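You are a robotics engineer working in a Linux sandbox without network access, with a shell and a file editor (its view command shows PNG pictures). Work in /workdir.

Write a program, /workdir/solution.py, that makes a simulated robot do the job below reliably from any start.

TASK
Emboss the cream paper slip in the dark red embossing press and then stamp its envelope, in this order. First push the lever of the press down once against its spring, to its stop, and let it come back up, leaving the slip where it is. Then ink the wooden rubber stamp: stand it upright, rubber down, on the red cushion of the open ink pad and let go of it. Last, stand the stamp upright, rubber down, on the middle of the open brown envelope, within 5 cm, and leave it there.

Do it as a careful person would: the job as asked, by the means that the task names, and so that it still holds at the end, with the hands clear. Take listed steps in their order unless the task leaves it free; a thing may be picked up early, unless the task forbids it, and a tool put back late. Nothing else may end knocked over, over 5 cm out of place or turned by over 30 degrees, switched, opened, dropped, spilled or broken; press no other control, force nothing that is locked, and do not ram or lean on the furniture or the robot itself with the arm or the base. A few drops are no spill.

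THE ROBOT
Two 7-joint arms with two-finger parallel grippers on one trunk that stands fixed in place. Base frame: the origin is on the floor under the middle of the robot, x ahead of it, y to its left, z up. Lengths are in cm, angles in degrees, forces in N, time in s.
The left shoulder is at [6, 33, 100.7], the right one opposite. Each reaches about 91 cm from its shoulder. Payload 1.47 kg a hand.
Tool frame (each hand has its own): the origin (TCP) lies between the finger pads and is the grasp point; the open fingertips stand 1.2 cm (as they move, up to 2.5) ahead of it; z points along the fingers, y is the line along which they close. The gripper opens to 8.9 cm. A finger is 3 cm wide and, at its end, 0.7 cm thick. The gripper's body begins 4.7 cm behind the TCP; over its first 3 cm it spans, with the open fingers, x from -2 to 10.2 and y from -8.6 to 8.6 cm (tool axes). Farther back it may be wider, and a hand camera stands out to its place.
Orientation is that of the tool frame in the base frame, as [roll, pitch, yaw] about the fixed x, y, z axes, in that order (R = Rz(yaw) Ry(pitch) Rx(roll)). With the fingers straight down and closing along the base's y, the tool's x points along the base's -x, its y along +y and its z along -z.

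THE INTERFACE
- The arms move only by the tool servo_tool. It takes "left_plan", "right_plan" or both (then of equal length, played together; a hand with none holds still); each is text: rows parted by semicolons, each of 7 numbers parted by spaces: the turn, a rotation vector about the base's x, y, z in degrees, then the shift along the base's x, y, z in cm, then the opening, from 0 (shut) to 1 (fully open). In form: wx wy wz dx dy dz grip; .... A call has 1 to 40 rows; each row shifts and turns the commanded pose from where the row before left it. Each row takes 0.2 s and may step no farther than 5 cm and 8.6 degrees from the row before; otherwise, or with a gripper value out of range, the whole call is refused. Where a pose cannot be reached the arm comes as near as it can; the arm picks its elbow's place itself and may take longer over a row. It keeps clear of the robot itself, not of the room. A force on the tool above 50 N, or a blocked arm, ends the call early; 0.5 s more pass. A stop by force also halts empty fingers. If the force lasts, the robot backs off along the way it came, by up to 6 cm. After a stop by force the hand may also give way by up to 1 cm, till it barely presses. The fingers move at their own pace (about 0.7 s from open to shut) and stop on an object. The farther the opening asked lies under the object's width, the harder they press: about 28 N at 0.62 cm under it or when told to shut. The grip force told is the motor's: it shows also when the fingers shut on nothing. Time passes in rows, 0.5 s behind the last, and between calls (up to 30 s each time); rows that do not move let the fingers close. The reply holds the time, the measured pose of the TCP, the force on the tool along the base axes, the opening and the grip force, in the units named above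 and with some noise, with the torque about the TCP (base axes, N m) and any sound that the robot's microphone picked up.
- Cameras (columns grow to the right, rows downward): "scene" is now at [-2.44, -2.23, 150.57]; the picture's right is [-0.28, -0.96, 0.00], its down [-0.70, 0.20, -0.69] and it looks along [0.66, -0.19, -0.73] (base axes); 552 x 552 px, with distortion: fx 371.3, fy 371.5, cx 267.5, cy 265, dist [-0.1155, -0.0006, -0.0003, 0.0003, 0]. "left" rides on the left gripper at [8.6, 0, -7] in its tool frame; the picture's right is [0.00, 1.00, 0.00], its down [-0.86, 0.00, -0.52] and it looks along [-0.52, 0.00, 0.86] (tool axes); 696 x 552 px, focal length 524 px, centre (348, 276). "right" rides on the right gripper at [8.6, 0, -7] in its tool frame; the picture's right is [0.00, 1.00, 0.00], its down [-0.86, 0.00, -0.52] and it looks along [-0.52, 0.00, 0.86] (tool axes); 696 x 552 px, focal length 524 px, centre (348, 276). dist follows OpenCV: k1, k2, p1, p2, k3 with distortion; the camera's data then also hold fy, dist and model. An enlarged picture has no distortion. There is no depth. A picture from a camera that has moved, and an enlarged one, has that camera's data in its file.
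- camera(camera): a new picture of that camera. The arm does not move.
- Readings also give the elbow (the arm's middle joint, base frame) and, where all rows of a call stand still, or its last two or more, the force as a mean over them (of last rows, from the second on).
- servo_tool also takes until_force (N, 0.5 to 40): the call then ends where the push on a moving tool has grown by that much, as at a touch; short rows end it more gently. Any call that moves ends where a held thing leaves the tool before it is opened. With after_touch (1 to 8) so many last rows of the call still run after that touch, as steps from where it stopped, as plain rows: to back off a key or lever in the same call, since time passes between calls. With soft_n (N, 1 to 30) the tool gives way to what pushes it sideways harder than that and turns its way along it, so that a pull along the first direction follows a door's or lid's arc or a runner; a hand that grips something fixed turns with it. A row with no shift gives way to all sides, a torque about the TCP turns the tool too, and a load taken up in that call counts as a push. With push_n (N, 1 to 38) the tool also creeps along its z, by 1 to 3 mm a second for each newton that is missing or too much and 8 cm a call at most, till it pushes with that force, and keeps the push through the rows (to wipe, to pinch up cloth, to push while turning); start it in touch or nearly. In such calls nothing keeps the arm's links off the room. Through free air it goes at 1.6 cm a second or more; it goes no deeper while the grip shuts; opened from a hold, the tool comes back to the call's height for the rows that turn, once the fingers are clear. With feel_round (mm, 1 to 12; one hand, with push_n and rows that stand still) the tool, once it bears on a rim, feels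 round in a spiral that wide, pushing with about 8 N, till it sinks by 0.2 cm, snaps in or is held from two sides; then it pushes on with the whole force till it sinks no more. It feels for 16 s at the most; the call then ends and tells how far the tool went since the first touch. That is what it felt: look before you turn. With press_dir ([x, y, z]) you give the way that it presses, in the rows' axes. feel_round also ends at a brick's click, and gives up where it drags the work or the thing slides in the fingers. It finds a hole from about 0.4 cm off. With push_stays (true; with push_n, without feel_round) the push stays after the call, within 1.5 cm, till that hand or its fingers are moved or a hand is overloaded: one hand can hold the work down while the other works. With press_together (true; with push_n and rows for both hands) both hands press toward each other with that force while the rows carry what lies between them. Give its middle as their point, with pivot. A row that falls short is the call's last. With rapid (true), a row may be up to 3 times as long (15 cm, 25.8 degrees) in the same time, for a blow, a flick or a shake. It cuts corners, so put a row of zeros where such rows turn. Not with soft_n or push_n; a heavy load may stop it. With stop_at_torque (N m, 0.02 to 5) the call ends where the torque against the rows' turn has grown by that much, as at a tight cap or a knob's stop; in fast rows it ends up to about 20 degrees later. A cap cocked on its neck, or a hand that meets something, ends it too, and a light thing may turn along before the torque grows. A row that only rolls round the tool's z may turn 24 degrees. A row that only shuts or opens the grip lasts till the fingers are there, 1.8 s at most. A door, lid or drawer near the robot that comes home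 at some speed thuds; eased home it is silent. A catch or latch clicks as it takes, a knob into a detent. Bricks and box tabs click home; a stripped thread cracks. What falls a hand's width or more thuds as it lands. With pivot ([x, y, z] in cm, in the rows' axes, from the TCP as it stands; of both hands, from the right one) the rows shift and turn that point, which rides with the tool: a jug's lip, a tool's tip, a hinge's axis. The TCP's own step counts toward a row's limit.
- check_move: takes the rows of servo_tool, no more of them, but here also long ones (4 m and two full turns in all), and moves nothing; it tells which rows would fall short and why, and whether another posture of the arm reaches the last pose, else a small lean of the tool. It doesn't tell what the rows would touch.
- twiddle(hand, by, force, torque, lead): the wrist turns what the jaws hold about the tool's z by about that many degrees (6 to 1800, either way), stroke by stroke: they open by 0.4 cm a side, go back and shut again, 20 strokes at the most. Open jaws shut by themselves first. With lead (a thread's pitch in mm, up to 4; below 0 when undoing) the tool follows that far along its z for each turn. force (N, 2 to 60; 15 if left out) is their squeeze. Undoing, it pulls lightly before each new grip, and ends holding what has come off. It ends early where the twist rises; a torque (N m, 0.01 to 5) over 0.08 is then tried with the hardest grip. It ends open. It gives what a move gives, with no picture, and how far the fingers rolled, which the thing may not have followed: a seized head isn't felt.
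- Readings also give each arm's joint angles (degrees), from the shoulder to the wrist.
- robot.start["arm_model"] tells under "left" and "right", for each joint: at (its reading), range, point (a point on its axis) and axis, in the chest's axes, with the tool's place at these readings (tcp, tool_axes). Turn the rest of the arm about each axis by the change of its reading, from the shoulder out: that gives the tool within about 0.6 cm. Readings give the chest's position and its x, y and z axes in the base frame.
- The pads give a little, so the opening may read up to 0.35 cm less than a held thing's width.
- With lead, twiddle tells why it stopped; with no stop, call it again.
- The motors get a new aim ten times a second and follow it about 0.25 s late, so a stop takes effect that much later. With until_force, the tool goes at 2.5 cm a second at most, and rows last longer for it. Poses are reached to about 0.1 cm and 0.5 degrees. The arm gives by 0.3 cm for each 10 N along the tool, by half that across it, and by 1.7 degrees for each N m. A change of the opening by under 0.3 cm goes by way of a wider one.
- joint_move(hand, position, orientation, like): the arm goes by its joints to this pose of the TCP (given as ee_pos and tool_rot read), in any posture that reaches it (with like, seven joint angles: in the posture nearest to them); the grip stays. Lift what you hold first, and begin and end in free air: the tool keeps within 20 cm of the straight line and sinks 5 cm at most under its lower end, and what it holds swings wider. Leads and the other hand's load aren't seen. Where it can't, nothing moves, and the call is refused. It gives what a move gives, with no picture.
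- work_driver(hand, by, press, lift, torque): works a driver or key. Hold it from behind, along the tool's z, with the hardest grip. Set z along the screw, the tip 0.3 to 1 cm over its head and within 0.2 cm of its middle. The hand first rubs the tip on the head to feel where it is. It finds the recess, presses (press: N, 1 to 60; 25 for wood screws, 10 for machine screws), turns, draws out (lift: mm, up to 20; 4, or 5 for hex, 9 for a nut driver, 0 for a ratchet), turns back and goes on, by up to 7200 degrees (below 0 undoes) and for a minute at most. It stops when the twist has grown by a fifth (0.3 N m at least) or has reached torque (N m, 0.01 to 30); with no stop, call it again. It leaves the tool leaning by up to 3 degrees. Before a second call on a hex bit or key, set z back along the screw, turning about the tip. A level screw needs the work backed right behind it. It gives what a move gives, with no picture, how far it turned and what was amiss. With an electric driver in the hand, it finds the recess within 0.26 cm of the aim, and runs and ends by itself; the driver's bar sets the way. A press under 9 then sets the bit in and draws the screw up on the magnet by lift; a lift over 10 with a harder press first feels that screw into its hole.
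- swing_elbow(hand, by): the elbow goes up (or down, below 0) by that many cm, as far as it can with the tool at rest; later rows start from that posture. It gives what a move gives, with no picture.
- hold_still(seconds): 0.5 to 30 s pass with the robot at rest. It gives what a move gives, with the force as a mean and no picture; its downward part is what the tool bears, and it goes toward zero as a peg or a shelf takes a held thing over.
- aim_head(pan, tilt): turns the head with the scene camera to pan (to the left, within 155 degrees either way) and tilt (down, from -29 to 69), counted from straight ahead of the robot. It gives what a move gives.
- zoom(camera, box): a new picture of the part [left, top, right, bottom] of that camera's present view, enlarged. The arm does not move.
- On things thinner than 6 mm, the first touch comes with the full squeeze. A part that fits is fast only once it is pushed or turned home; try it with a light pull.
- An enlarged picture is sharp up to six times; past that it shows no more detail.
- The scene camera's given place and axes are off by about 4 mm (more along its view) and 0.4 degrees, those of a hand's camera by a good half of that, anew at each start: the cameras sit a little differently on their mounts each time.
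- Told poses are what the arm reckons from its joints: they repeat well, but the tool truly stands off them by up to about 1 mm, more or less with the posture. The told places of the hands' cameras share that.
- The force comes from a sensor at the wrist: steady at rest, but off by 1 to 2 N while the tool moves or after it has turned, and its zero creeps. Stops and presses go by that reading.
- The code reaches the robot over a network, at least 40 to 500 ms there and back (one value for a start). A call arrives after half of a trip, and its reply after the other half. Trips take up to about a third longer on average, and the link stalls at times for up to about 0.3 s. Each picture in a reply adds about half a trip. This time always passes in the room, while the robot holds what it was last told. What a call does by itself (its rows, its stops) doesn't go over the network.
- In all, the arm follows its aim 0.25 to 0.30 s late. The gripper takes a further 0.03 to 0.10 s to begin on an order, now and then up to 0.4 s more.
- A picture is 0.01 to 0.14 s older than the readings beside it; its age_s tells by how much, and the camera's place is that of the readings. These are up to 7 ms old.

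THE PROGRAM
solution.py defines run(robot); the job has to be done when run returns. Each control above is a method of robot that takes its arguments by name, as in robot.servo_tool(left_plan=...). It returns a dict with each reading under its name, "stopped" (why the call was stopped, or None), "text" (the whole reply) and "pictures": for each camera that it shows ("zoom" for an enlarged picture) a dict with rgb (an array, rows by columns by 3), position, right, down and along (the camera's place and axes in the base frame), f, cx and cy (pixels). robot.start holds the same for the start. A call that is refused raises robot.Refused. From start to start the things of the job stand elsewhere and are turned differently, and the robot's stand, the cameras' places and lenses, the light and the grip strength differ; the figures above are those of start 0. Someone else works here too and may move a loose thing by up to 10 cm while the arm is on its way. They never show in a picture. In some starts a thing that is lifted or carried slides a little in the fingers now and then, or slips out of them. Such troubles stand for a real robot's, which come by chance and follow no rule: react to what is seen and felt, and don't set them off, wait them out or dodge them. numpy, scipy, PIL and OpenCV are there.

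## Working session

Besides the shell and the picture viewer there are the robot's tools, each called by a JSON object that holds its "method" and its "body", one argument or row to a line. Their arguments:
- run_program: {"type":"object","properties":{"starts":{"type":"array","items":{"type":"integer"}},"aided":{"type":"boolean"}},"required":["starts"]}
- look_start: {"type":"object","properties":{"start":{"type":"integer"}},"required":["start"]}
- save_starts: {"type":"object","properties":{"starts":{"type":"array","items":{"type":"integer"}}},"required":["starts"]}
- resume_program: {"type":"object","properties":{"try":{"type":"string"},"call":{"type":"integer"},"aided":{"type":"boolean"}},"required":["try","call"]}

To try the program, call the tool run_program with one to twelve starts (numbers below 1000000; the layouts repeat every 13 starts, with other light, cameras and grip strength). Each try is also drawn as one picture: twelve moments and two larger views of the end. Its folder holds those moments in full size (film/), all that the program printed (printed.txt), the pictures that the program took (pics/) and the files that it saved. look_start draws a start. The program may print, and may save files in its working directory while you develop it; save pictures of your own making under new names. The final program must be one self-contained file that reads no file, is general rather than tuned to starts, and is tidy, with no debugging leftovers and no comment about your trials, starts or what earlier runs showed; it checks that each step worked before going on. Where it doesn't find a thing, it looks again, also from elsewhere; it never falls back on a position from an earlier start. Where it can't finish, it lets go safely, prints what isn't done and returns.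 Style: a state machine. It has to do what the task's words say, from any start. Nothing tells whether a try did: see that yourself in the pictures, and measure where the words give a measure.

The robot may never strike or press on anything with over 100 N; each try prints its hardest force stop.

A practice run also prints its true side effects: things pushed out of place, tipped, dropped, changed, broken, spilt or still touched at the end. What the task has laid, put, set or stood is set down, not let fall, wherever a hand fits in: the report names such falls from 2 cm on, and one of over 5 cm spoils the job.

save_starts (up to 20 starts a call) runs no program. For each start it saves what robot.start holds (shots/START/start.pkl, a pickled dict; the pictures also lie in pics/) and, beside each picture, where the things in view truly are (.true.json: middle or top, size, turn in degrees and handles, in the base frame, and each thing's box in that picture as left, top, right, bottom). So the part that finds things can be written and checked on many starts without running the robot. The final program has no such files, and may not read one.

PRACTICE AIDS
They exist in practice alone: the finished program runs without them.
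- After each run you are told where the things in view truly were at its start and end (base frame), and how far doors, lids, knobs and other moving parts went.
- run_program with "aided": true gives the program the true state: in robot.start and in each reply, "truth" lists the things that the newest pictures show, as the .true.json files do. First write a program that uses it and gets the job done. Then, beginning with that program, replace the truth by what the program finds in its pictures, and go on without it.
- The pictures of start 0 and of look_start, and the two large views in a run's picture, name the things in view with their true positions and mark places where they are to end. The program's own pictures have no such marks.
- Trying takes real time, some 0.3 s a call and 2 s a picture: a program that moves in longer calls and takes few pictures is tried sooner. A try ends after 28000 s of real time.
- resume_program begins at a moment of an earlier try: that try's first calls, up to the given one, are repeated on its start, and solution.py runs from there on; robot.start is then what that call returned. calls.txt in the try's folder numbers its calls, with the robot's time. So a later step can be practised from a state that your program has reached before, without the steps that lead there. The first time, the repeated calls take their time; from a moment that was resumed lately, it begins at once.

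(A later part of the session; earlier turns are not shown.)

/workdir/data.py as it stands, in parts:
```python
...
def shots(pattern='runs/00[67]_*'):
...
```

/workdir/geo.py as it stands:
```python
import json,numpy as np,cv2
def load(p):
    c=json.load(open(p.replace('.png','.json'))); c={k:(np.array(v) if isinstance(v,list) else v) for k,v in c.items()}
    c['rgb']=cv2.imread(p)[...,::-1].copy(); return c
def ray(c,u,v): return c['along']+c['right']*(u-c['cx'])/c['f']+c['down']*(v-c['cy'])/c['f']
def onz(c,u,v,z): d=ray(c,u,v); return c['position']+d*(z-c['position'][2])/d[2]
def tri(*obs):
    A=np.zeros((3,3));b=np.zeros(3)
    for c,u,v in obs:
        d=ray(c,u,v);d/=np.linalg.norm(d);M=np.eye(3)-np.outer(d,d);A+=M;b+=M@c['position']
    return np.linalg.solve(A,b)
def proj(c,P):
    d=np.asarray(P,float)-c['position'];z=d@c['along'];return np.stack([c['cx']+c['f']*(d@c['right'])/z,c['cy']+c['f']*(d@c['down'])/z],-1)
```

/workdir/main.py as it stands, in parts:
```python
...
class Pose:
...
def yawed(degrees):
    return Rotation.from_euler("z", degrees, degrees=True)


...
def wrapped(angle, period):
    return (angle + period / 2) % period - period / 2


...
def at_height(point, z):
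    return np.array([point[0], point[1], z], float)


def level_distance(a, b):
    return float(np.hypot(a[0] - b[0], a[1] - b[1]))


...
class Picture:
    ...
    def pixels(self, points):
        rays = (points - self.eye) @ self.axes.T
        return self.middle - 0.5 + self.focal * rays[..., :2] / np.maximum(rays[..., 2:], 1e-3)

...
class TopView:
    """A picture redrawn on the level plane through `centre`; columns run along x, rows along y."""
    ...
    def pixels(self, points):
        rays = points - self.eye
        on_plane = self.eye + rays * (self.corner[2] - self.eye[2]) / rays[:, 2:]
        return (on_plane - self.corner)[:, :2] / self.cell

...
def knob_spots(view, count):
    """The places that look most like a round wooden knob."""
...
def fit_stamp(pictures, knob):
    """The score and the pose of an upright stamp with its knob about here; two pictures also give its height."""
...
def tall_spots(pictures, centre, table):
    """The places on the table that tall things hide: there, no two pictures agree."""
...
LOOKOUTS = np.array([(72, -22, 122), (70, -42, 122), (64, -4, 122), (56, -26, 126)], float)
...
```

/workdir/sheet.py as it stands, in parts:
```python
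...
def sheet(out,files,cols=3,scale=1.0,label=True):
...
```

```bash
cd /workdir && cat harness.py data.py clr.py sheet.py; ls; ls runs
```

```text
# ======== practice harness (not part of the final program)
import pickle as _pk, time as _tm
class _Spy:
    def __init__(s,robot):
        s._r=robot; s.start=robot.start; s.Refused=robot.Refused; s.W={}; s.shots=[]; s.log=[]; s.last=robot.start; s.state='start'; s.note(robot.start); s.W0=dict(s.W)
    def note(s,r):
        for t in r.get('truth',[]): s.W[t['name']]=t
    def __getattr__(s,n):
        def f(**k):
            k=HOOK(s,n,k) or k
            r=getattr(s._r,n)(**k); s.note(r)
            if n=='camera': s.shots.append((s.state,r['pictures']['right']['position'],dict(s.W),s.last['right_ee_pos'],s.last['right_gripper_width'],s.last['right_tool_rot']))
            else:
                s.last=r; t=s.W.get('rubber stamp',{})
                ex=[(a,str(v)[:120]) for a,v in r.items() if a not in s.start and 'allow' not in a and 'mean' not in a]
                s.log.append(' '.join(map(str,(s.state,r['time'],r['right_ee_pos'],r['right_contact_force'],r['right_gripper_width'],t.get('handles',[0])[0],t.get('yaw'),t.get('tilt'),'lev',s.W.get('embosser lever',{}).get('now'),np.round(r['right_joint angles']).astype(int),ex))))
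            return r
        return f
def HOOK(s,n,k): return None
def run(robot):
    spy=_Spy(robot); job=Job(spy); spy.job=job; info=[]
    def wrap(name):
        f=getattr(job,name)
        def g():
            spy.state=name; t=_tm.process_time()
            BEFORE(spy,job,name)
            out=f(); W=spy.W
            spy.log.append(f'# {name} cpu {_tm.process_time()-t:.1f}')
            if name=='plan':
                info.append((len(spy.shots),job.destinations[0].name,[(p.position,p.rotation.as_matrix()) for p in (job.destination,job.stamp,job.take,job.put,job.press)]))
                o=job.obstacles(); e=job.stamp.position-W['rubber stamp']['handles'][0] if W else 0
                print('  plan swing %d %d lean %d gaps %.1f %.1f %.1f'%(job.take.yaw-outward(job.take.position),job.put.yaw-outward(job.put.position),round(-job.take.rotation.as_euler('xyz',degrees=True)[1]),clearance(job.take,o),clearance(job.route[1],o),clearance(job.put,o)),'err',np.round(e,1))
            if name=='find_lever': print('  table %.2f'%job.table)
            return out
        setattr(job,name,g)
    for st in State:
        if st is not State.END: wrap(st.name.lower())
    try: job.run()
    finally:
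        _pk.dump(spy.shots,open('shots.pkl','wb')); _pk.dump(dict(seat=job.arm.seat_error,table=job.table,plans=info),open('info.pkl','wb')); open('log.txt','w').write('\n'.join(spy.log))
def BEFORE(spy,job,name): pass
import glob,pickle,json,os,numpy as np
from geo import load
def shots(pattern='runs/00[67]_*'):
    out=[]
    for d in sorted(glob.glob(pattern),key=lambda d:(d.split('_')[0],int(d.split('start')[-1].split('_')[0]))):
        if not os.path.exists(d+'/shots.pkl'): continue
        S=pickle.load(open(d+'/shots.pkl','rb')); F=sorted(glob.glob(d+'/pics/*_right.png'))[1:]
        assert len(S)==len(F),(d,len(S),len(F))
        for i,(s,f) in enumerate(zip(S,F)): out.append(dict(run=d,i=i,file=f,tag=s[0],W=s[2],tcp=s[3],width=s[4]))
    return out
import re,glob,pickle,sys,numpy as np
from kin import *
def clearance(q,ly):
    T,A,P=fk(q,pts=True); w=P[5]; ax=np.cross(A[:,2],P[6]-w); ax/=np.linalg.norm(ax)
    q2=np.array(q,float);q2[4]+=1; a5=Ro.from_matrix(fk(q2)[1]@A.T).as_rotvec();a5/=np.linalg.norm(a5)
    if a5@(P[3]-w)<0:a5=-a5
    lev=np.array([(x,ly+dy,90.3-(x-58)*.45) for x in np.linspace(58,63,6) for dy in(-1.6,0,1.6)])
    caps=[(w-6*ax,w+6*ax,4.2),(w,w+30*a5,4.5),(P[6]-12*A[:,2],T-8*A[:,2],4.2)]
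    return min((np.linalg.norm(lev[:,None]-np.linspace(a,b,30)[None],axis=2).min()-r,i) for i,(a,b,r) in enumerate(caps))
if __name__=='__main__':
  for d in sorted(glob.glob('runs/00[67]_*')):
    ly=pickle.load(open(d+'/shots.pkl','rb'))[0][2]['embosser lever']['pivot'][1]
    L=[l for l in open(d+'/log.txt')][8:]
    Q=[[float(v) for v in re.findall(r'\[([- \d]+)\]',l)[0].split()] for l in L]
    c=[clearance(q,ly) for q in Q]
    print(d,open(d+'/printed.txt').readline().strip(),'pick %.1f (%d)'%min(c[:5]),Q[2],'pad %.1f (%d)'%min(c[5:11]),'repick %.1f'%min(c[11:])[0])
  print([ (t['size'],t['foot_top_z']) for n,t in pickle.load(open(d+'/shots.pkl','rb'))[-1][2].items() if n in('flared glass','striped paper straw')])
import sys,cv2,numpy as np
def sheet(out,files,cols=3,scale=1.0,label=True):
    ims=[]
    for f in files:
        im=cv2.imread(f) if isinstance(f,str) else f
        im=cv2.resize(im,None,fx=scale,fy=scale,interpolation=cv2.INTER_AREA if scale<1 else cv2.INTER_CUBIC)
        if label and isinstance(f,str): cv2.putText(im,f[-34:],(3,14),0,.45,(0,255,0),1)
        ims.append(im)
    H=max(i.shape[0] for i in ims);W=max(i.shape[1] for i in ims)
    rows=-(-len(ims)//cols); S=np.zeros((rows*H,cols*W,3),np.uint8)
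    for k,i in enumerate(ims): S[k//cols*H:k//cols*H+i.shape[0],k%cols*W:k%cols*W+i.shape[1]]=i
    cv2.imwrite(out,S)
if __name__=='__main__': sheet(sys.argv[1],sys.argv[4:],int(sys.argv[2]),float(sys.argv[3]))
aided_v1.py
clr.py
data.py
exp_head.py
geo.py
harness.py
kin.py
main.py
pics
runs
sheet.py
shots
solution.py
st.py
start0
t2.py
t_f.py
t_f2.py
t_face.py
t_held.py
t_stamp.py
truth.py
v
vis.py
002_start9
003_start0
004_start0
005_start0
006_start1
006_start2
006_start3
006_start4
006_start5
006_start6
007_start10
007_start11
007_start12
007_start13
007_start14
007_start15
007_start16
007_start17
007_start18
007_start7
007_start8
007_start9
008_start21
008_start22
008_start25
```

```bash
cd /workdir && cat runs/008_start22/printed.txt; cut -c1-200 runs/008_start22/log.txt; ls runs/008_start22 runs/008_start22/pics | head -80; cat geo.py
```

```text
  table 74.65
The slip is embossed and the lever is back up.
  plan swing 10 20 lean 46 gaps 2.6 3.1 3.0 err [ 0.1 -0.1  0.2]
GRASP: the stamp is not where it was
  plan swing 4 20 lean 46 gaps 2.9 3.1 3.3 err [ 0.1 -0.1  0.2]
  plan swing 5 15 lean 44 gaps 2.5 3.8 3.0 err [ 0.1 -0.1  0.3]
The stamp stands on the ink cushion.
  plan swing 10 0 lean 44 gaps 2.8 3.9 8.3 err [ 0.2 -0.   0.1]
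The stamp stands on the envelope.
prepare 2.3 [36.97, -27.8, 111.06] [0.1, -0.3, -0.3] 8.87 [77.7, -16.0, 81.1] 101.0 0 lev -24.0 [  75  -47  -39  120  -28   99 -138] []
prepare 6.1 [68.24, -22.31, 111.63] [-4.3, 2.1, -4.4] 8.87 [77.7, -16.0, 81.1] 101.0 0 lev -24.0 [13  7 -2 96 -4 46  8] []
# prepare cpu 0.0
survey 7.7 [68.29, -34.95, 111.49] [-4.3, 2.6, -4.3] 8.87 [77.7, -16.0, 81.1] 101.0 0 lev -24.0 [ 5  6 -7 98  2 45 -3] []
survey 8.6 [68.3, -34.97, 111.5] [-4.4, 2.5, -4.3] 8.87 [77.7, -16.0, 81.1] 101.0 0 lev -24.0 [ 5  6 -7 98  2 45 -3] []
survey 10.6 [70.28, -22.33, 111.61] [-3.8, 2.4, -4.1] 8.87 [77.7, -16.0, 81.1] 101.0 0 lev -24.0 [12 11 -2 91 -3 47  7] []
survey 11.5 [70.22, -22.28, 111.52] [-4.2, 2.4, -4.2] 8.87 [77.7, -16.0, 81.1] 101.0 0 lev -24.0 [12 11 -2 91 -3 47  7] []
survey 13.4 [68.31, -9.76, 111.56] [-4.2, 1.9, -4.4] 8.87 [77.7, -16.0, 81.1] 101.0 0 lev -24.0 [21 14  2 86 -9 49 17] []
survey 14.4 [68.29, -9.67, 111.53] [-4.2, 2.3, -4.2] 8.87 [77.7, -16.0, 81.1] 101.0 0 lev -24.0 [21 14  2 86 -9 49 16] []
# survey cpu 1.9
find_lever 18.8 [61.29, -5.9, 100.43] [-4.4, 2.5, -3.9] 8.87 [77.7, -16.0, 81.1] 101.0 0 lev -24.0 [ 25   8   3 113 -16  30  26] []
find_lever 19.8 [61.31, -5.89, 100.41] [-4.1, 2.4, -4.4] 8.87 [77.7, -16.0, 81.1] 101.0 0 lev -24.0 [ 24   8   3 113 -16  30  26] []
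# find_lever cpu 0.9
push_lever 22.7 [60.46, -5.07, 93.58] [-3.7, 2.6, -3.8] 0.0 [77.7, -16.0, 81.1] 101.0 0 lev -24.0 [24 29  5 82 -2 68 28] []
push_lever 28.1 [57.56, -5.09, 84.93] [0.1, -0.3, 1.4] 0.0 [77.7, -16.0, 81.1] 101.0 0 lev -0.4 [24 29  5 97 -2 54 30] [('heard', 'thud'), ('stopped in row 23 (right hand)', "the force on the tool cha
push_lever 29.6 [57.63, -5.03, 84.9] [-4.1, -3.2, 13.9] 0.0 [77.7, -16.0, 81.1] 101.0 0 lev -0.3 [24 29  5 97 -2 54 30] []
push_lever 34.4 [60.44, -5.08, 93.62] [-0.2, 0.1, 0.0] 0.0 [77.7, -16.0, 81.1] 101.0 0 lev -24.0 [24 29  5 82 -2 68 29] []
push_lever 35.6 [60.45, -5.1, 97.51] [0.0, -0.2, -0.2] 0.0 [77.7, -16.0, 81.1] 101.0 0 lev -24.0 [24 28  5 77 -2 74 28] []
# push_lever cpu 0.0
check_press 37.5 [61.33, -5.92, 100.36] [-0.4, 0.1, -0.3] 8.87 [77.7, -16.0, 81.1] 101.0 0 lev -24.0 [ 25   8   3 112 -16  30  26] []
check_press 38.5 [61.35, -5.9, 100.38] [-0.2, 0.1, -0.4] 8.87 [77.7, -16.0, 81.1] 101.0 0 lev -24.0 [ 25   8   3 112 -16  30  26] []
# check_press cpu 0.5
survey 40.9 [68.3, -9.7, 111.45] [0.0, 0.4, -0.2] 8.87 [77.7, -16.0, 81.1] 101.0 0 lev -24.0 [20 14  2 87 -9 49 17] []
survey 41.8 [68.17, -9.7, 111.53] [-0.2, 0.1, -0.2] 8.87 [77.7, -16.0, 81.1] 101.0 0 lev -24.0 [20 14  2 87 -9 49 17] []
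survey 44.5 [70.24, -22.16, 111.55] [-0.3, 0.2, -0.2] 8.87 [77.7, -16.0, 81.1] 101.0 0 lev -24.0 [12 11 -2 91 -4 47  7] []
survey 46.3 [70.26, -22.28, 111.52] [-0.2, 0.2, -0.2] 8.87 [77.7, -16.0, 81.1] 101.0 0 lev -24.0 [12 11 -2 91 -4 47  7] []
survey 48.2 [68.24, -34.86, 111.53] [-0.2, 0.4, -0.2] 8.87 [77.7, -16.0, 81.1] 101.0 0 lev -24.0 [ 4  5 -6 99  1 45 -2] []
survey 49.1 [68.25, -34.94, 111.54] [-0.3, 0.3, -0.2] 8.87 [77.7, -16.0, 81.1] 101.0 0 lev -24.0 [ 4  5 -6 99  1 45 -2] []
# survey cpu 0.1
# find_stamp cpu 3.2
# plan cpu 0.7
grasp 56.0 [71.17, -18.92, 90.53] [0.0, 0.2, -0.1] 8.87 [77.7, -16.0, 81.1] 101.0 0 lev -24.0 [ -3  26  24 111  64  -4 -75] []
grasp 56.9 [71.13, -18.91, 90.45] [-0.1, 0.1, -0.2] 8.87 [77.7, -16.0, 81.1] 101.0 0 lev -24.0 [ -4  27  24 111  64  -4 -75] []
grasp 58.8 [74.8, -17.49, 85.28] [-0.1, 0.1, 0.0] 6.08 [77.7, -16.0, 81.1] 101.0 0 lev -24.0 [ -3  40  26 101  61  -8 -77] []
grasp 59.7 [74.75, -17.44, 85.27] [-0.1, 0.2, -0.2] 6.08 [77.7, -16.0, 81.1] 101.0 0 lev -24.0 [ -3  40  26 101  61  -8 -77] []
grasp 63.1 [77.69, -16.02, 80.96] [0.0, -0.2, 0.2] 6.08 [77.7, -16.0, 81.1] 101.0 0 lev -24.0 [  1  50  23  91  58  -9 -76] []
grasp 64.1 [77.68, -16.03, 80.96] [-0.1, 0.0, 0.1] 6.08 [77.7, -16.0, 81.1] 101.0 0 lev -24.0 [  1  50  23  91  58  -9 -76] []
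recover 66.0 [77.65, -16.1, 84.93] [-0.1, 0.1, -0.3] 6.08 [77.7, -16.0, 81.1] 101.0 0 lev -24.0 [  7  43  14  94  58  -3 -69] []
recover 67.7 [70.35, -19.2, 95.37] [0.3, 0.1, 0.0] 6.08 [77.7, -16.0, 81.1] 101.0 0 lev -24.0 [ 10  18   6 114  57   4 -64] []
# recover cpu 0.0
survey 69.6 [68.33, -9.69, 111.49] [0.3, 0.4, -0.3] 8.87 [77.7, -16.0, 81.1] 101.0 0 lev -24.0 [ 45  16 -27  87   2  48  10] []
survey 70.6 [68.31, -9.66, 111.52] [0.0, 0.2, -0.1] 8.87 [77.7, -16.0, 81.1] 101.0 0 lev -24.0 [ 45  16 -27  87   2  48  10] []
survey 72.5 [70.23, -22.22, 111.54] [-0.3, 0.1, -0.5] 8.87 [77.7, -16.0, 81.1] 101.0 0 lev -24.0 [ 36  12 -29  91   5  47   2] []
survey 73.5 [70.27, -22.27, 111.54] [0.2, 0.1, 0.0] 8.87 [77.7, -16.0, 81.1] 101.0 0 lev -24.0 [ 36  12 -29  91   5  47   2] []
survey 75.4 [68.31, -34.83, 111.5] [-0.1, 0.5, -0.3] 8.87 [77.7, -16.0, 81.1] 101.0 0 lev -24.0 [ 29   6 -33  99   6  45  -5] []
survey 76.4 [68.29, -34.92, 111.53] [0.1, 0.1, -0.1] 8.87 [77.7, -16.0, 81.1] 101.0 0 lev -24.0 [ 29   6 -33  99   6  45  -4] []
# survey cpu 0.1
# find_stamp cpu 2.2
# plan cpu 0.7
grasp 82.1 [71.02, -18.28, 90.52] [-0.3, 0.1, -0.1] 8.87 [77.7, -16.0, 81.1] 101.0 0 lev -24.0 [ 16  26   4 108  79  -2 -79] []
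grasp 83.1 [70.96, -18.33, 90.48] [0.1, 0.0, -0.1] 8.87 [77.7, -16.0, 81.1] 101.0 0 lev -24.0 [ 16  26   4 108  79  -3 -79] []
grasp 85.2 [74.69, -17.03, 85.26] [0.0, -0.1, -0.2] 6.08 [77.7, -16.0, 81.1] 101.0 0 lev -24.0 [ 13  39   9  96  86  -5 -88] []
grasp 86.1 [74.68, -17.05, 85.27] [0.1, 0.1, -0.1] 6.08 [77.7, -16.0, 81.1] 101.0 0 lev -24.0 [ 13  39   9  96  86  -5 -88] []
grasp 89.6 [77.63, -16.07, 80.96] [-0.1, 0.1, 0.0] 6.08 [77.7, -16.0, 81.1] 101.0 0 lev -24.0 [ 13  49   9  86  85  -6 -89] []
grasp 90.6 [77.62, -16.08, 80.95] [0.0, 0.2, 0.0] 6.08 [77.7, -16.0, 81.1] 101.0 0 lev -24.0 [ 13  49   9  86  85  -6 -89] []
grasp 92.4 [77.62, -16.07, 80.96] [-0.2, 0.5, 0.1] 3.08 [77.7, -16.0, 81.1] 101.0 0 lev -24.0 [ 13  49   9  86  85  -6 -89] []
# grasp cpu 0.6
carry 93.8 [77.49, -16.09, 83.34] [-0.3, 0.1, -0.7] 3.08 [77.6, -16.1, 83.5] 101.0 0 lev -24.0 [ 18  45   2  89  78  -2 -78] []
carry 96.6 [84.22, 0.98, 83.46] [0.3, -0.2, -0.3] 3.08 [84.3, 1.0, 83.6] 126.0 0 lev -24.0 [ 26  71  -9  45  50  26 -56] []
carry 97.5 [84.22, 0.96, 83.42] [0.3, -0.1, -0.3] 3.08 [84.3, 1.0, 83.5] 126.0 0 lev -24.0 [ 26  71  -9  46  50  26 -56] []
# carry cpu 0.0
set_down 100.3 [84.3, 1.02, 82.12] [0.0, -0.2, 0.3] 3.08 [84.4, 1.1, 82.3] 126.0 0 lev -24.0 [ 26  73  -8  44  50  26 -56] [('stopped in row 9 (right hand)', "the force on the tool changed by as much 
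set_down 101.7 [84.3, 1.02, 82.12] [-0.2, 0.0, 0.2] 6.05 [84.4, 1.0, 82.2] 126.0 0 lev -24.0 [ 26  73  -8  44  50  26 -56] []
set_down 103.3 [81.82, -1.22, 86.28] [-0.3, 0.0, -0.1] 6.05 [84.4, 1.0, 82.2] 126.0 0 lev -24.0 [ 25  58  -5  63  54  23 -64] []
set_down 104.9 [76.23, -6.37, 95.98] [0.0, 0.2, -0.7] 6.05 [84.4, 1.0, 82.2] 126.0 0 lev -24.0 [ 23  34  -5  87  54  24 -67] []
# set_down cpu 0.0
survey 107.0 [68.23, -9.67, 111.52] [-0.3, 0.5, -0.5] 8.87 [84.4, 1.0, 82.2] 126.0 0 lev -24.0 [ 56  18 -41  86   9  49   6] []
survey 108.1 [68.24, -9.7, 111.59] [-0.2, 0.0, -0.3] 8.87 [84.4, 1.0, 82.2] 126.0 0 lev -24.0 [ 56  18 -41  86   9  49   6] []
survey 110.2 [70.21, -22.34, 111.58] [-0.3, 0.1, -0.1] 8.87 [84.4, 1.0, 82.2] 126.0 0 lev -24.0 [ 47  14 -43  91  11  48  -2] []
survey 111.2 [70.2, -22.33, 111.57] [-0.2, 0.4, -0.1] 8.87 [84.4, 1.0, 82.2] 126.0 0 lev -24.0 [ 47  14 -43  91  11  48  -2] []
survey 113.1 [68.13, -35.02, 111.52] [-0.4, 0.4, 0.5] 8.87 [84.4, 1.0, 82.2] 126.0 0 lev -24.0 [ 41   7 -46  99   9  46  -7] []
survey 114.0 [68.17, -35.0, 111.52] [-0.3, 0.3, 0.0] 8.87 [84.4, 1.0, 82.2] 126.0 0 lev -24.0 [ 41   7 -46  98   9  46  -7] []
# survey cpu 0.1
# find_stamp cpu 3.6
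# plan cpu 0.7
grasp 122.3 [78.4, -2.35, 91.79] [0.0, 0.1, -0.3] 8.87 [84.4, 1.0, 82.2] 126.0 0 lev -24.0 [ 35  45 -15  80  43  15 -37] []
grasp 123.2 [78.39, -2.36, 91.89] [-0.3, 0.3, 0.0] 8.87 [84.4, 1.0, 82.2] 126.0 0 lev -24.0 [ 35  45 -15  80  43  15 -37] []
grasp 125.3 [81.64, -0.57, 86.5] [-0.3, 0.2, -0.2] 6.08 [84.4, 1.0, 82.2] 126.0 0 lev -24.0 [ 33  58 -14  66  42  16 -34] []
grasp 126.2 [81.64, -0.46, 86.49] [-0.2, 0.1, -0.1] 6.08 [84.4, 1.0, 82.2] 126.0 0 lev -24.0 [ 33  58 -14  66  42  16 -34] []
grasp 129.7 [84.4, 0.96, 82.21] [0.1, -0.2, 0.1] 6.08 [84.4, 1.0, 82.2] 126.0 0 lev -24.0 [ 31  73 -16  47  38  20 -28] []
grasp 130.6 [84.39, 0.97, 82.18] [0.0, 0.0, 0.2] 6.08 [84.4, 1.0, 82.2] 126.0 0 lev -24.0 [ 31  73 -16  47  38  20 -28] []
grasp 133.1 [84.39, 0.98, 82.18] [0.1, 0.1, 2.0] 3.08 [84.4, 1.0, 82.3] 126.0 0 lev -24.0 [ 31  73 -16  47  38  20 -28] []
# grasp cpu 0.6
carry 134.2 [84.35, 0.91, 83.3] [0.0, 0.1, -0.5] 3.08 [84.4, 0.9, 83.4] 126.0 0 lev -24.0 [ 31  71 -16  48  38  21 -28] []
carry 135.6 [84.32, 0.96, 83.47] [0.3, -0.1, -0.4] 3.08 [84.4, 1.0, 83.5] 136.0 1 lev -24.0 [ 25  71  -6  45  39  25 -43] []
carry 136.5 [84.3, 0.96, 83.43] [0.1, 0.3, -0.5] 3.08 [84.3, 1.0, 83.5] 136.0 0 lev -24.0 [ 25  71  -7  45  39  25 -43] []
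# carry cpu 0.0
set_down 139.2 [84.34, 1.01, 82.2] [0.2, 0.1, 0.3] 3.08 [84.4, 1.0, 82.3] 136.0 0 lev -24.0 [ 25  73  -6  44  39  24 -43] [('stopped in row 8 (right hand)', "the force on the tool changed by as much a
set_down 140.6 [84.34, 0.98, 82.18] [-0.1, 0.0, 0.0] 6.05 [84.3, 1.0, 82.2] 136.0 0 lev -24.0 [ 25  73  -6  44  38  24 -43] []
set_down 142.3 [81.89, -1.03, 86.54] [0.0, -0.2, 0.0] 6.05 [84.3, 1.0, 82.2] 136.0 0 lev -24.0 [ 25  58  -4  64  41  20 -49] []
set_down 144.0 [76.22, -5.62, 96.73] [-0.1, 0.2, 0.1] 6.05 [84.3, 1.0, 82.2] 136.0 0 lev -24.0 [ 24  34  -4  87  42  22 -51] []
# set_down cpu 0.0
survey 146.1 [68.21, -9.7, 111.58] [-0.3, 0.2, 0.2] 8.87 [84.3, 1.0, 82.2] 136.0 0 lev -24.0 [ 50  17 -32  86   5  49   8] []
survey 147.1 [68.24, -9.68, 111.54] [-0.1, 0.1, 0.0] 8.87 [84.3, 1.0, 82.2] 136.0 0 lev -24.0 [ 50  17 -32  86   5  49   8] []
survey 149.0 [70.21, -22.29, 111.61] [-0.4, 0.5, 0.0] 8.87 [84.3, 1.0, 82.2] 136.0 0 lev -24.0 [ 43  14 -38  90   9  48   0] []
survey 150.0 [70.22, -22.32, 111.59] [-0.3, 0.1, 0.1] 8.87 [84.3, 1.0, 82.2] 136.0 0 lev -24.0 [ 43  14 -38  90   9  48   0] []
survey 151.9 [68.18, -34.91, 111.57] [-0.3, 0.4, -0.1] 8.87 [84.3, 1.0, 82.2] 136.0 0 lev -24.0 [ 37   7 -41  98   8  46  -6] []
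survey 152.8 [68.21, -34.96, 111.6] [-0.3, 0.1, -0.1] 8.87 [84.3, 1.0, 82.2] 136.0 0 lev -24.0 [ 37   7 -41  98   7  46  -6] []
# survey cpu 0.1
# find_stamp cpu 3.4
# plan cpu 0.9
grasp 161.0 [78.83, -2.87, 91.68] [-0.2, 0.1, 0.2] 8.87 [84.3, 1.0, 82.2] 136.0 0 lev -24.0 [ 31  45 -11  78  44  18 -45] []
grasp 162.0 [78.82, -2.89, 91.72] [-0.2, 0.1, 0.1] 8.87 [84.3, 1.0, 82.2] 136.0 0 lev -24.0 [ 31  45 -11  78  44  18 -45] []
grasp 163.8 [81.79, -0.74, 86.39] [-0.2, 0.0, 0.5] 6.08 [84.3, 1.0, 82.2] 136.0 0 lev -24.0 [ 30  58 -10  64  43  18 -42] []
grasp 164.8 [81.75, -0.74, 86.34] [0.0, -0.1, 0.1] 6.08 [84.3, 1.0, 82.2] 136.0 0 lev -24.0 [ 30  58 -10  65  43  18 -42] []
grasp 168.2 [84.31, 0.99, 81.96] [-0.1, -0.1, 0.1] 6.08 [84.3, 1.0, 82.2] 136.0 0 lev -24.0 [ 29  73 -12  46  39  22 -35] []
grasp 169.2 [84.32, 0.98, 81.96] [-0.1, 0.0, 0.0] 6.08 [84.3, 1.0, 82.2] 136.0 0 lev -24.0 [ 29  73 -12  46  39  22 -35] []
grasp 171.6 [84.31, 0.99, 81.96] [-0.2, 0.0, 0.0] 3.08 [84.3, 1.0, 82.2] 136.0 0 lev -24.0 [ 29  73 -12  46  39  22 -35] []
# grasp cpu 0.4
carry 172.7 [84.2, 0.97, 83.27] [0.0, -0.1, -0.5] 3.08 [84.2, 1.0, 83.6] 136.0 0 lev -24.0 [ 29  70 -12  48  39  22 -35] []
carry 177.3 [81.02, -28.82, 83.3] [-0.2, 0.0, -0.7] 3.08 [81.1, -28.8, 83.6] 106.0 0 lev -24.0 [ 15  48  -8  89  53   0 -45] []
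carry 179.1 [81.02, -28.81, 83.3] [-0.4, 0.1, -0.5] 3.08 [81.1, -28.8, 83.6] 106.0 0 lev -24.0 [ 15  48  -8  89  53   0 -45] []
# carry cpu 0.1
set_down 182.9 [81.01, -28.83, 80.87] [0.2, 0.0, 0.3] 3.08 [81.1, -28.8, 81.2] 105.0 0 lev -24.0 [ 13  51  -5  87  56  -2 -48] [('stopped in row 14 (right hand)', "the force on the tool changed by as 
set_down 184.3 [81.01, -28.84, 80.86] [0.1, 0.1, 0.1] 6.05 [81.0, -28.9, 81.2] 106.0 0 lev -24.0 [ 13  51  -5  87  56  -2 -48] []
set_down 185.8 [77.83, -28.98, 85.2] [-0.1, -0.5, -0.5] 5.99 [81.0, -28.9, 81.2] 106.0 0 lev -24.0 [ 15  40  -6  98  56  -3 -49] []
set_down 187.4 [70.57, -29.29, 95.3] [-0.3, 0.1, -0.1] 5.99 [81.0, -28.9, 81.2] 106.0 0 lev -24.0 [ 33  18 -26 118  45   3 -36] []
# set_down cpu 0.0
survey 189.2 [68.15, -35.0, 111.5] [0.1, -0.1, -0.3] 8.87 [81.0, -28.9, 81.2] 106.0 0 lev -24.0 [ 47   8 -53  98  11  46  -8] []
survey 190.1 [68.18, -35.0, 111.54] [0.0, -0.1, 0.0] 8.87 [81.0, -28.9, 81.2] 106.0 0 lev -24.0 [ 47   8 -52  98  11  46  -8] []
survey 192.8 [70.22, -22.54, 111.56] [0.2, 0.1, -0.2] 8.87 [81.0, -28.9, 81.2] 106.0 0 lev -24.0 [ 52  16 -49  91  15  48  -4] []
survey 194.6 [70.25, -22.39, 111.56] [0.0, 0.1, -0.3] 8.87 [81.0, -28.9, 81.2] 106.0 0 lev -24.0 [ 53  16 -49  90  14  48  -4] []
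survey 196.5 [68.24, -9.74, 111.51] [-0.1, -0.6, 0.0] 8.87 [81.0, -28.9, 81.2] 106.0 0 lev -24.0 [ 62  20 -48  86  13  50   4] []
survey 197.5 [68.22, -9.7, 111.51] [0.0, 0.1, -0.1] 8.87 [81.0, -28.9, 81.2] 106.0 0 lev -24.0 [ 61  20 -48  86  13  50   4] []
# survey cpu 0.1
# find_stamp cpu 2.8
runs/008_start22:
calls.txt
film
film.png
info.pkl
log.txt
pics
printed.txt
shots.pkl
solution.py

runs/008_start22/pics:
000_left.json
000_left.png
000_right.json
000_right.png
000_scene.json
000_scene.png
006_right.json
006_right.png
010_right.json
010_right.png
013_right.json
013_right.png
017_right.json
017_right.png
027_right.json
027_right.png
031_right.json
031_right.png
035_right.json
035_right.png
038_right.json
038_right.png
042_right.json
042_right.png
045_right.json
045_right.png
049_right.json
049_right.png
055_right.json
055_right.png
058_right.json
058_right.png
062_right.json
062_right.png
066_right.json
066_right.png
069_right.json
069_right.png
073_right.json
073_right.png
079_right.json
079_right.png
088_right.json
088_right.png
091_right.json
091_right.png
095_right.json
095_right.png
099_right.json
099_right.png
102_right.json
102_right.png
106_right.json
106_right.png
112_right.json
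112_right.png
120_right.json
120_right.png
123_right.json
123_right.png
127_right.json
127_right.png
131_right.json
131_right.png
134_right.json
134_right.png
137_right.json
137_right.png
import json,numpy as np,cv2
def load(p):
    c=json.load(open(p.replace('.png','.json'))); c={k:(np.array(v) if isinstance(v,list) else v) for k,v in c.items()}
    c['rgb']=cv2.imread(p)[...,::-1].copy(); return c
def ray(c,u,v): return c['along']+c['right']*(u-c['cx'])/c['f']+c['down']*(v-c['cy'])/c['f']
def onz(c,u,v,z): d=ray(c,u,v); return c['position']+d*(z-c['position'][2])/d[2]
def tri(*obs):
    A=np.zeros((3,3));b=np.zeros(3)
    for c,u,v in obs:
        d=ray(c,u,v);d/=np.linalg.norm(d);M=np.eye(3)-np.outer(d,d);A+=M;b+=M@c['position']
    return np.linalg.solve(A,b)
def proj(c,P):
    d=np.asarray(P,float)-c['position'];z=d@c['along'];return np.stack([c['cx']+c['f']*(d@c['right'])/z,c['cy']+c['f']*(d@c['down'])/z],-1)
```

```bash
cd /workdir && cat > rp.py <<'EOF'
import glob,pickle,os,numpy as np,cv2
import main as M
from geo import load
from scipy.spatial.transform import Rotation
def pics(d):
    S=pickle.load(open(d+'/shots.pkl','rb')); F=sorted(glob.glob(d+'/pics/*_right.png'),key=lambda f:int(os.path.basename(f).split('_')[0]))[1:]
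    I=pickle.load(open(d+'/info.pkl','rb')); out=[]
    for s,f in zip(S,F):
        c=load(f); axes=np.array([c['right'],c['down'],c['along']],float)
        p=M.Picture(np.float32(c['rgb'])/256,c['position']+I['seat']@axes,axes,c['f'],np.array([c['cx'],c['cy']]),M.Pose(np.array(s[3],float),Rotation.from_euler('xyz',s[5],degrees=True)),s[4])
        p.tag=s[0];p.W=s[2];p.file=f; out.append(p)
    return out,I
def true_stamp(p):
    t=p.W['rubber stamp']; return M.Pose(np.array(t['handles'][0],float),M.yawed(t['yaw']))
EOF
cat > t3.py <<'EOF'
from rp import *
import sys
for d in sorted(glob.glob(sys.argv[1])):
    P,I=pics(d)
    for p in P:
        if p.tag!='grasp': continue
        t=true_stamp(p); view=M.TopView(p,t.position,4.5,0.08)
        sp=list(M.knob_spots(view,2)); fits=[M.fit_stamp([p],k) for k in sp]
        s,pose=max(fits,key=lambda f:f[0])
        print(p.file[-36:],'%.2f'%s,np.round(pose.position-t.position,2),round(M.wrapped(pose.yaw-t.yaw,180)),'true-start %.2f'%M.fit_stamp([p],t.position)[0])
EOF
python3 t3.py 'runs/008_*'; python3 sheet.py v/a.png 3 0.8 runs/008_start22/pics/0{42,45,49,66,69,73}_right.png
```

```text
runs/008_start21/pics/042_right.png 0.70 [0.02 0.08 0.  ] 0 true-start 0.70
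runs/008_start21/pics/045_right.png 0.66 [-0.03  0.15  0.  ] 0 true-start 0.65
runs/008_start21/pics/049_right.png 0.66 [-0.14  0.18  0.  ] 1 true-start 0.67
runs/008_start21/pics/074_right.png 0.79 [0.01 0.03 0.  ] 0 true-start 0.79
runs/008_start21/pics/077_right.png 0.77 [-0.04  0.01  0.  ] 0 true-start 0.76
runs/008_start21/pics/081_right.png 0.77 [-0.04 -0.02  0.  ] 0 true-start 0.77
runs/008_start22/pics/042_right.png 0.72 [ 0.05 -0.08  0.  ] -2 true-start 0.72
runs/008_start22/pics/045_right.png 0.70 [-0.02 -0.07  0.  ] -2 true-start 0.70
runs/008_start22/pics/049_right.png 0.38 [0.63 0.41 0.  ] -58 true-start 0.55
runs/008_start22/pics/066_right.png 0.72 [ 0.06 -0.03  0.  ] -1 true-start 0.72
runs/008_start22/pics/069_right.png 0.66 [-0.03 -0.08  0.  ] 3 true-start 0.69
runs/008_start22/pics/073_right.png 0.56 [-0.17 -0.11  0.  ] 0 true-start 0.56
runs/008_start22/pics/099_right.png 0.83 [0.06 0.03 0.  ] 0 true-start 0.82
runs/008_start22/pics/102_right.png 0.77 [-0.02 -0.01  0.  ] 0 true-start 0.77
runs/008_start22/pics/106_right.png 0.74 [-0.11  0.01  0.  ] 1 true-start 0.74
runs/008_start22/pics/131_right.png 0.83 [0.09 0.   0.  ] 0 true-start 0.83
runs/008_start22/pics/134_right.png 0.77 [ 0.02 -0.02  0.  ] 0 true-start 0.77
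runs/008_start22/pics/137_right.png 0.74 [-0.03  0.02  0.  ] 1 true-start 0.74
runs/008_start25/pics/042_right.png 0.67 [ 0.03 -0.18  0.  ] -3 true-start 0.68
runs/008_start25/pics/045_right.png 0.61 [ 0.01 -0.22  0.  ] 2 true-start 0.61
runs/008_start25/pics/049_right.png 0.60 [-0.04 -0.23  0.  ] -4 true-start 0.62
runs/008_start25/pics/074_right.png 0.77 [ 0.06 -0.13  0.  ] -1 true-start 0.76
runs/008_start25/pics/077_right.png 0.82 [ 0.05 -0.15  0.  ] 1 true-start 0.82
runs/008_start25/pics/081_right.png 0.78 [ 0.01 -0.13  0.  ] 0 true-start 0.78
```

View /workdir/v/a.png

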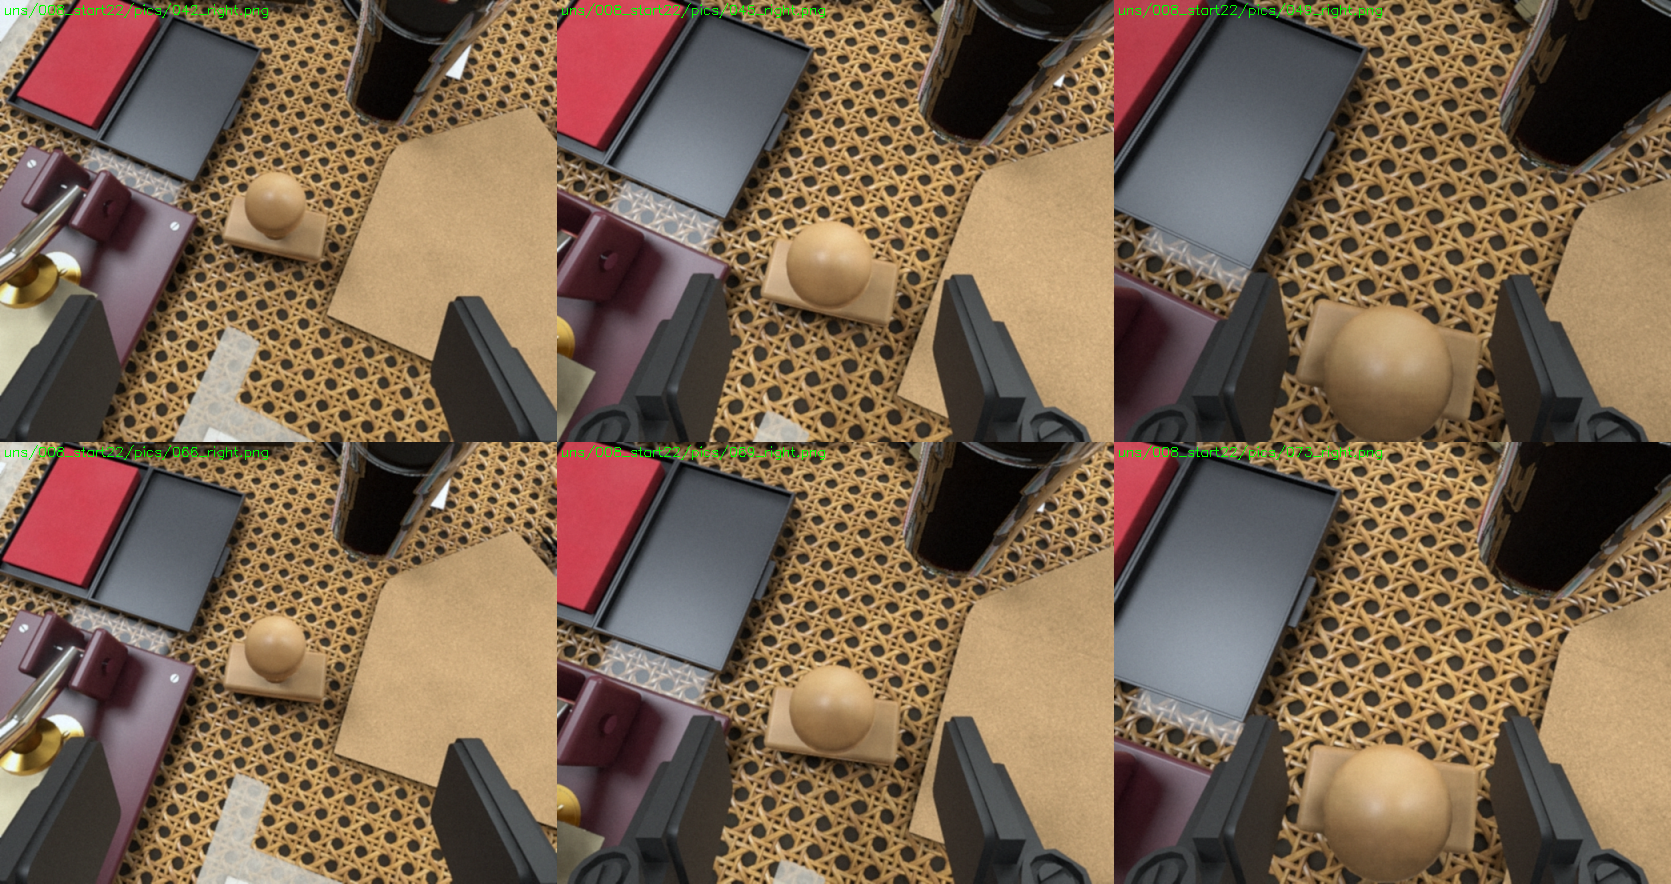

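```bash
cd /workdir && cat > t4.py <<'EOF'
from rp import *
import sys
rng=np.random.default_rng(0)
res=[]
for d in sorted(glob.glob(sys.argv[1])):
    P,I=pics(d)
    for p in P:
        if p.tag!='grasp': continue
        t=true_stamp(p)
        for k in range(6):
            r=rng.uniform(1.0,8);a=rng.uniform(-2,2)+np.radians(p.tool.yaw)
            near=t.position+[r*np.cos(a),r*np.sin(a),0]
            s,pose=M.fit_stamp([p],near)
            if pose is not None and M.level_distance(pose.position,t.position)>0.5: res.append((round(s,2),round(M.level_distance(pose.position,t.position),1)))
print(sorted(res)[::-1][:25],len(res))
EOF
python3 t4.py 'runs/008_*'
cat > t5.py <<'EOF'
from rp import *
from sheet import sheet
import sys
ims=[]
for d in sorted(glob.glob(sys.argv[1])):
    P,I=pics(d)
    for n,name,poses in I['plans']:
        pp=P[n-3:n]
        spots=M.tall_spots(pp,M.LOOKOUTS[0],I['table'])
        v=M.TopView(pp[1],M.at_height(M.LOOKOUTS[0],I['table']),32,0.12)
        im=np.ascontiguousarray(np.uint8(v.rgb[...,::-1]*255*v.seen[...,None]))
        for q in v.pixels(spots): cv2.circle(im,tuple(np.int32(q)),2,(0,255,0),-1)
        g=pp[1].W['flared glass']; c=np.array(g.get('middle',g.get('top')),float); c[2]=I['table']
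        cv2.circle(im,tuple(np.int32(v.pixels(c[None])[0])),int(4/.12),(255,0,255),1)
        cv2.putText(im,d[-8:]+name,(5,20),0,.6,(255,255,255),2)
        ims.append(im)
sheet('v/a.png',ims[:12],4,0.85)
EOF
python3 t5.py 'runs/008_*'
```

```text
[(np.float64(0.4), 0.9), (np.float64(0.36), 1.9), (np.float64(0.35), 1.8), (np.float64(0.33), 1.9), (np.float64(0.31), 5.9), (np.float64(0.29), 0.9), (np.float64(0.28), 3.9), (np.float64(0.28), 1.4), (np.float64(0.28), 1.1), (np.float64(0.27), 6.0), (np.float64(0.25), 1.8), (np.float64(0.23), 2.7), (np.float64(0.23), 1.2), (np.float64(0.21), 1.7), (np.float64(0.2), 7.2), (np.float64(0.2), 3.9), (np.float64(0.2), 1.8), (np.float64(0.2), 1.1), (np.float64(0.19), 3.5), (np.float64(0.19), 2.9), (np.float64(0.19), 2.2), (np.float64(0.19), 1.9), (np.float64(0.18), 6.1), (np.float64(0.17), 6.7), (np.float64(0.17), 5.2)] 110Traceback (most recent call last):
  File "/workdir/t5.py", line 13, in <module>
    g=pp[1].W['flared glass']; c=np.array(g.get('middle',g.get('top')),float); c[2]=I['table']
                                                                               ~^^^
IndexError: too many indices for array: array is 0-dimensional, but 1 were indexed
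```

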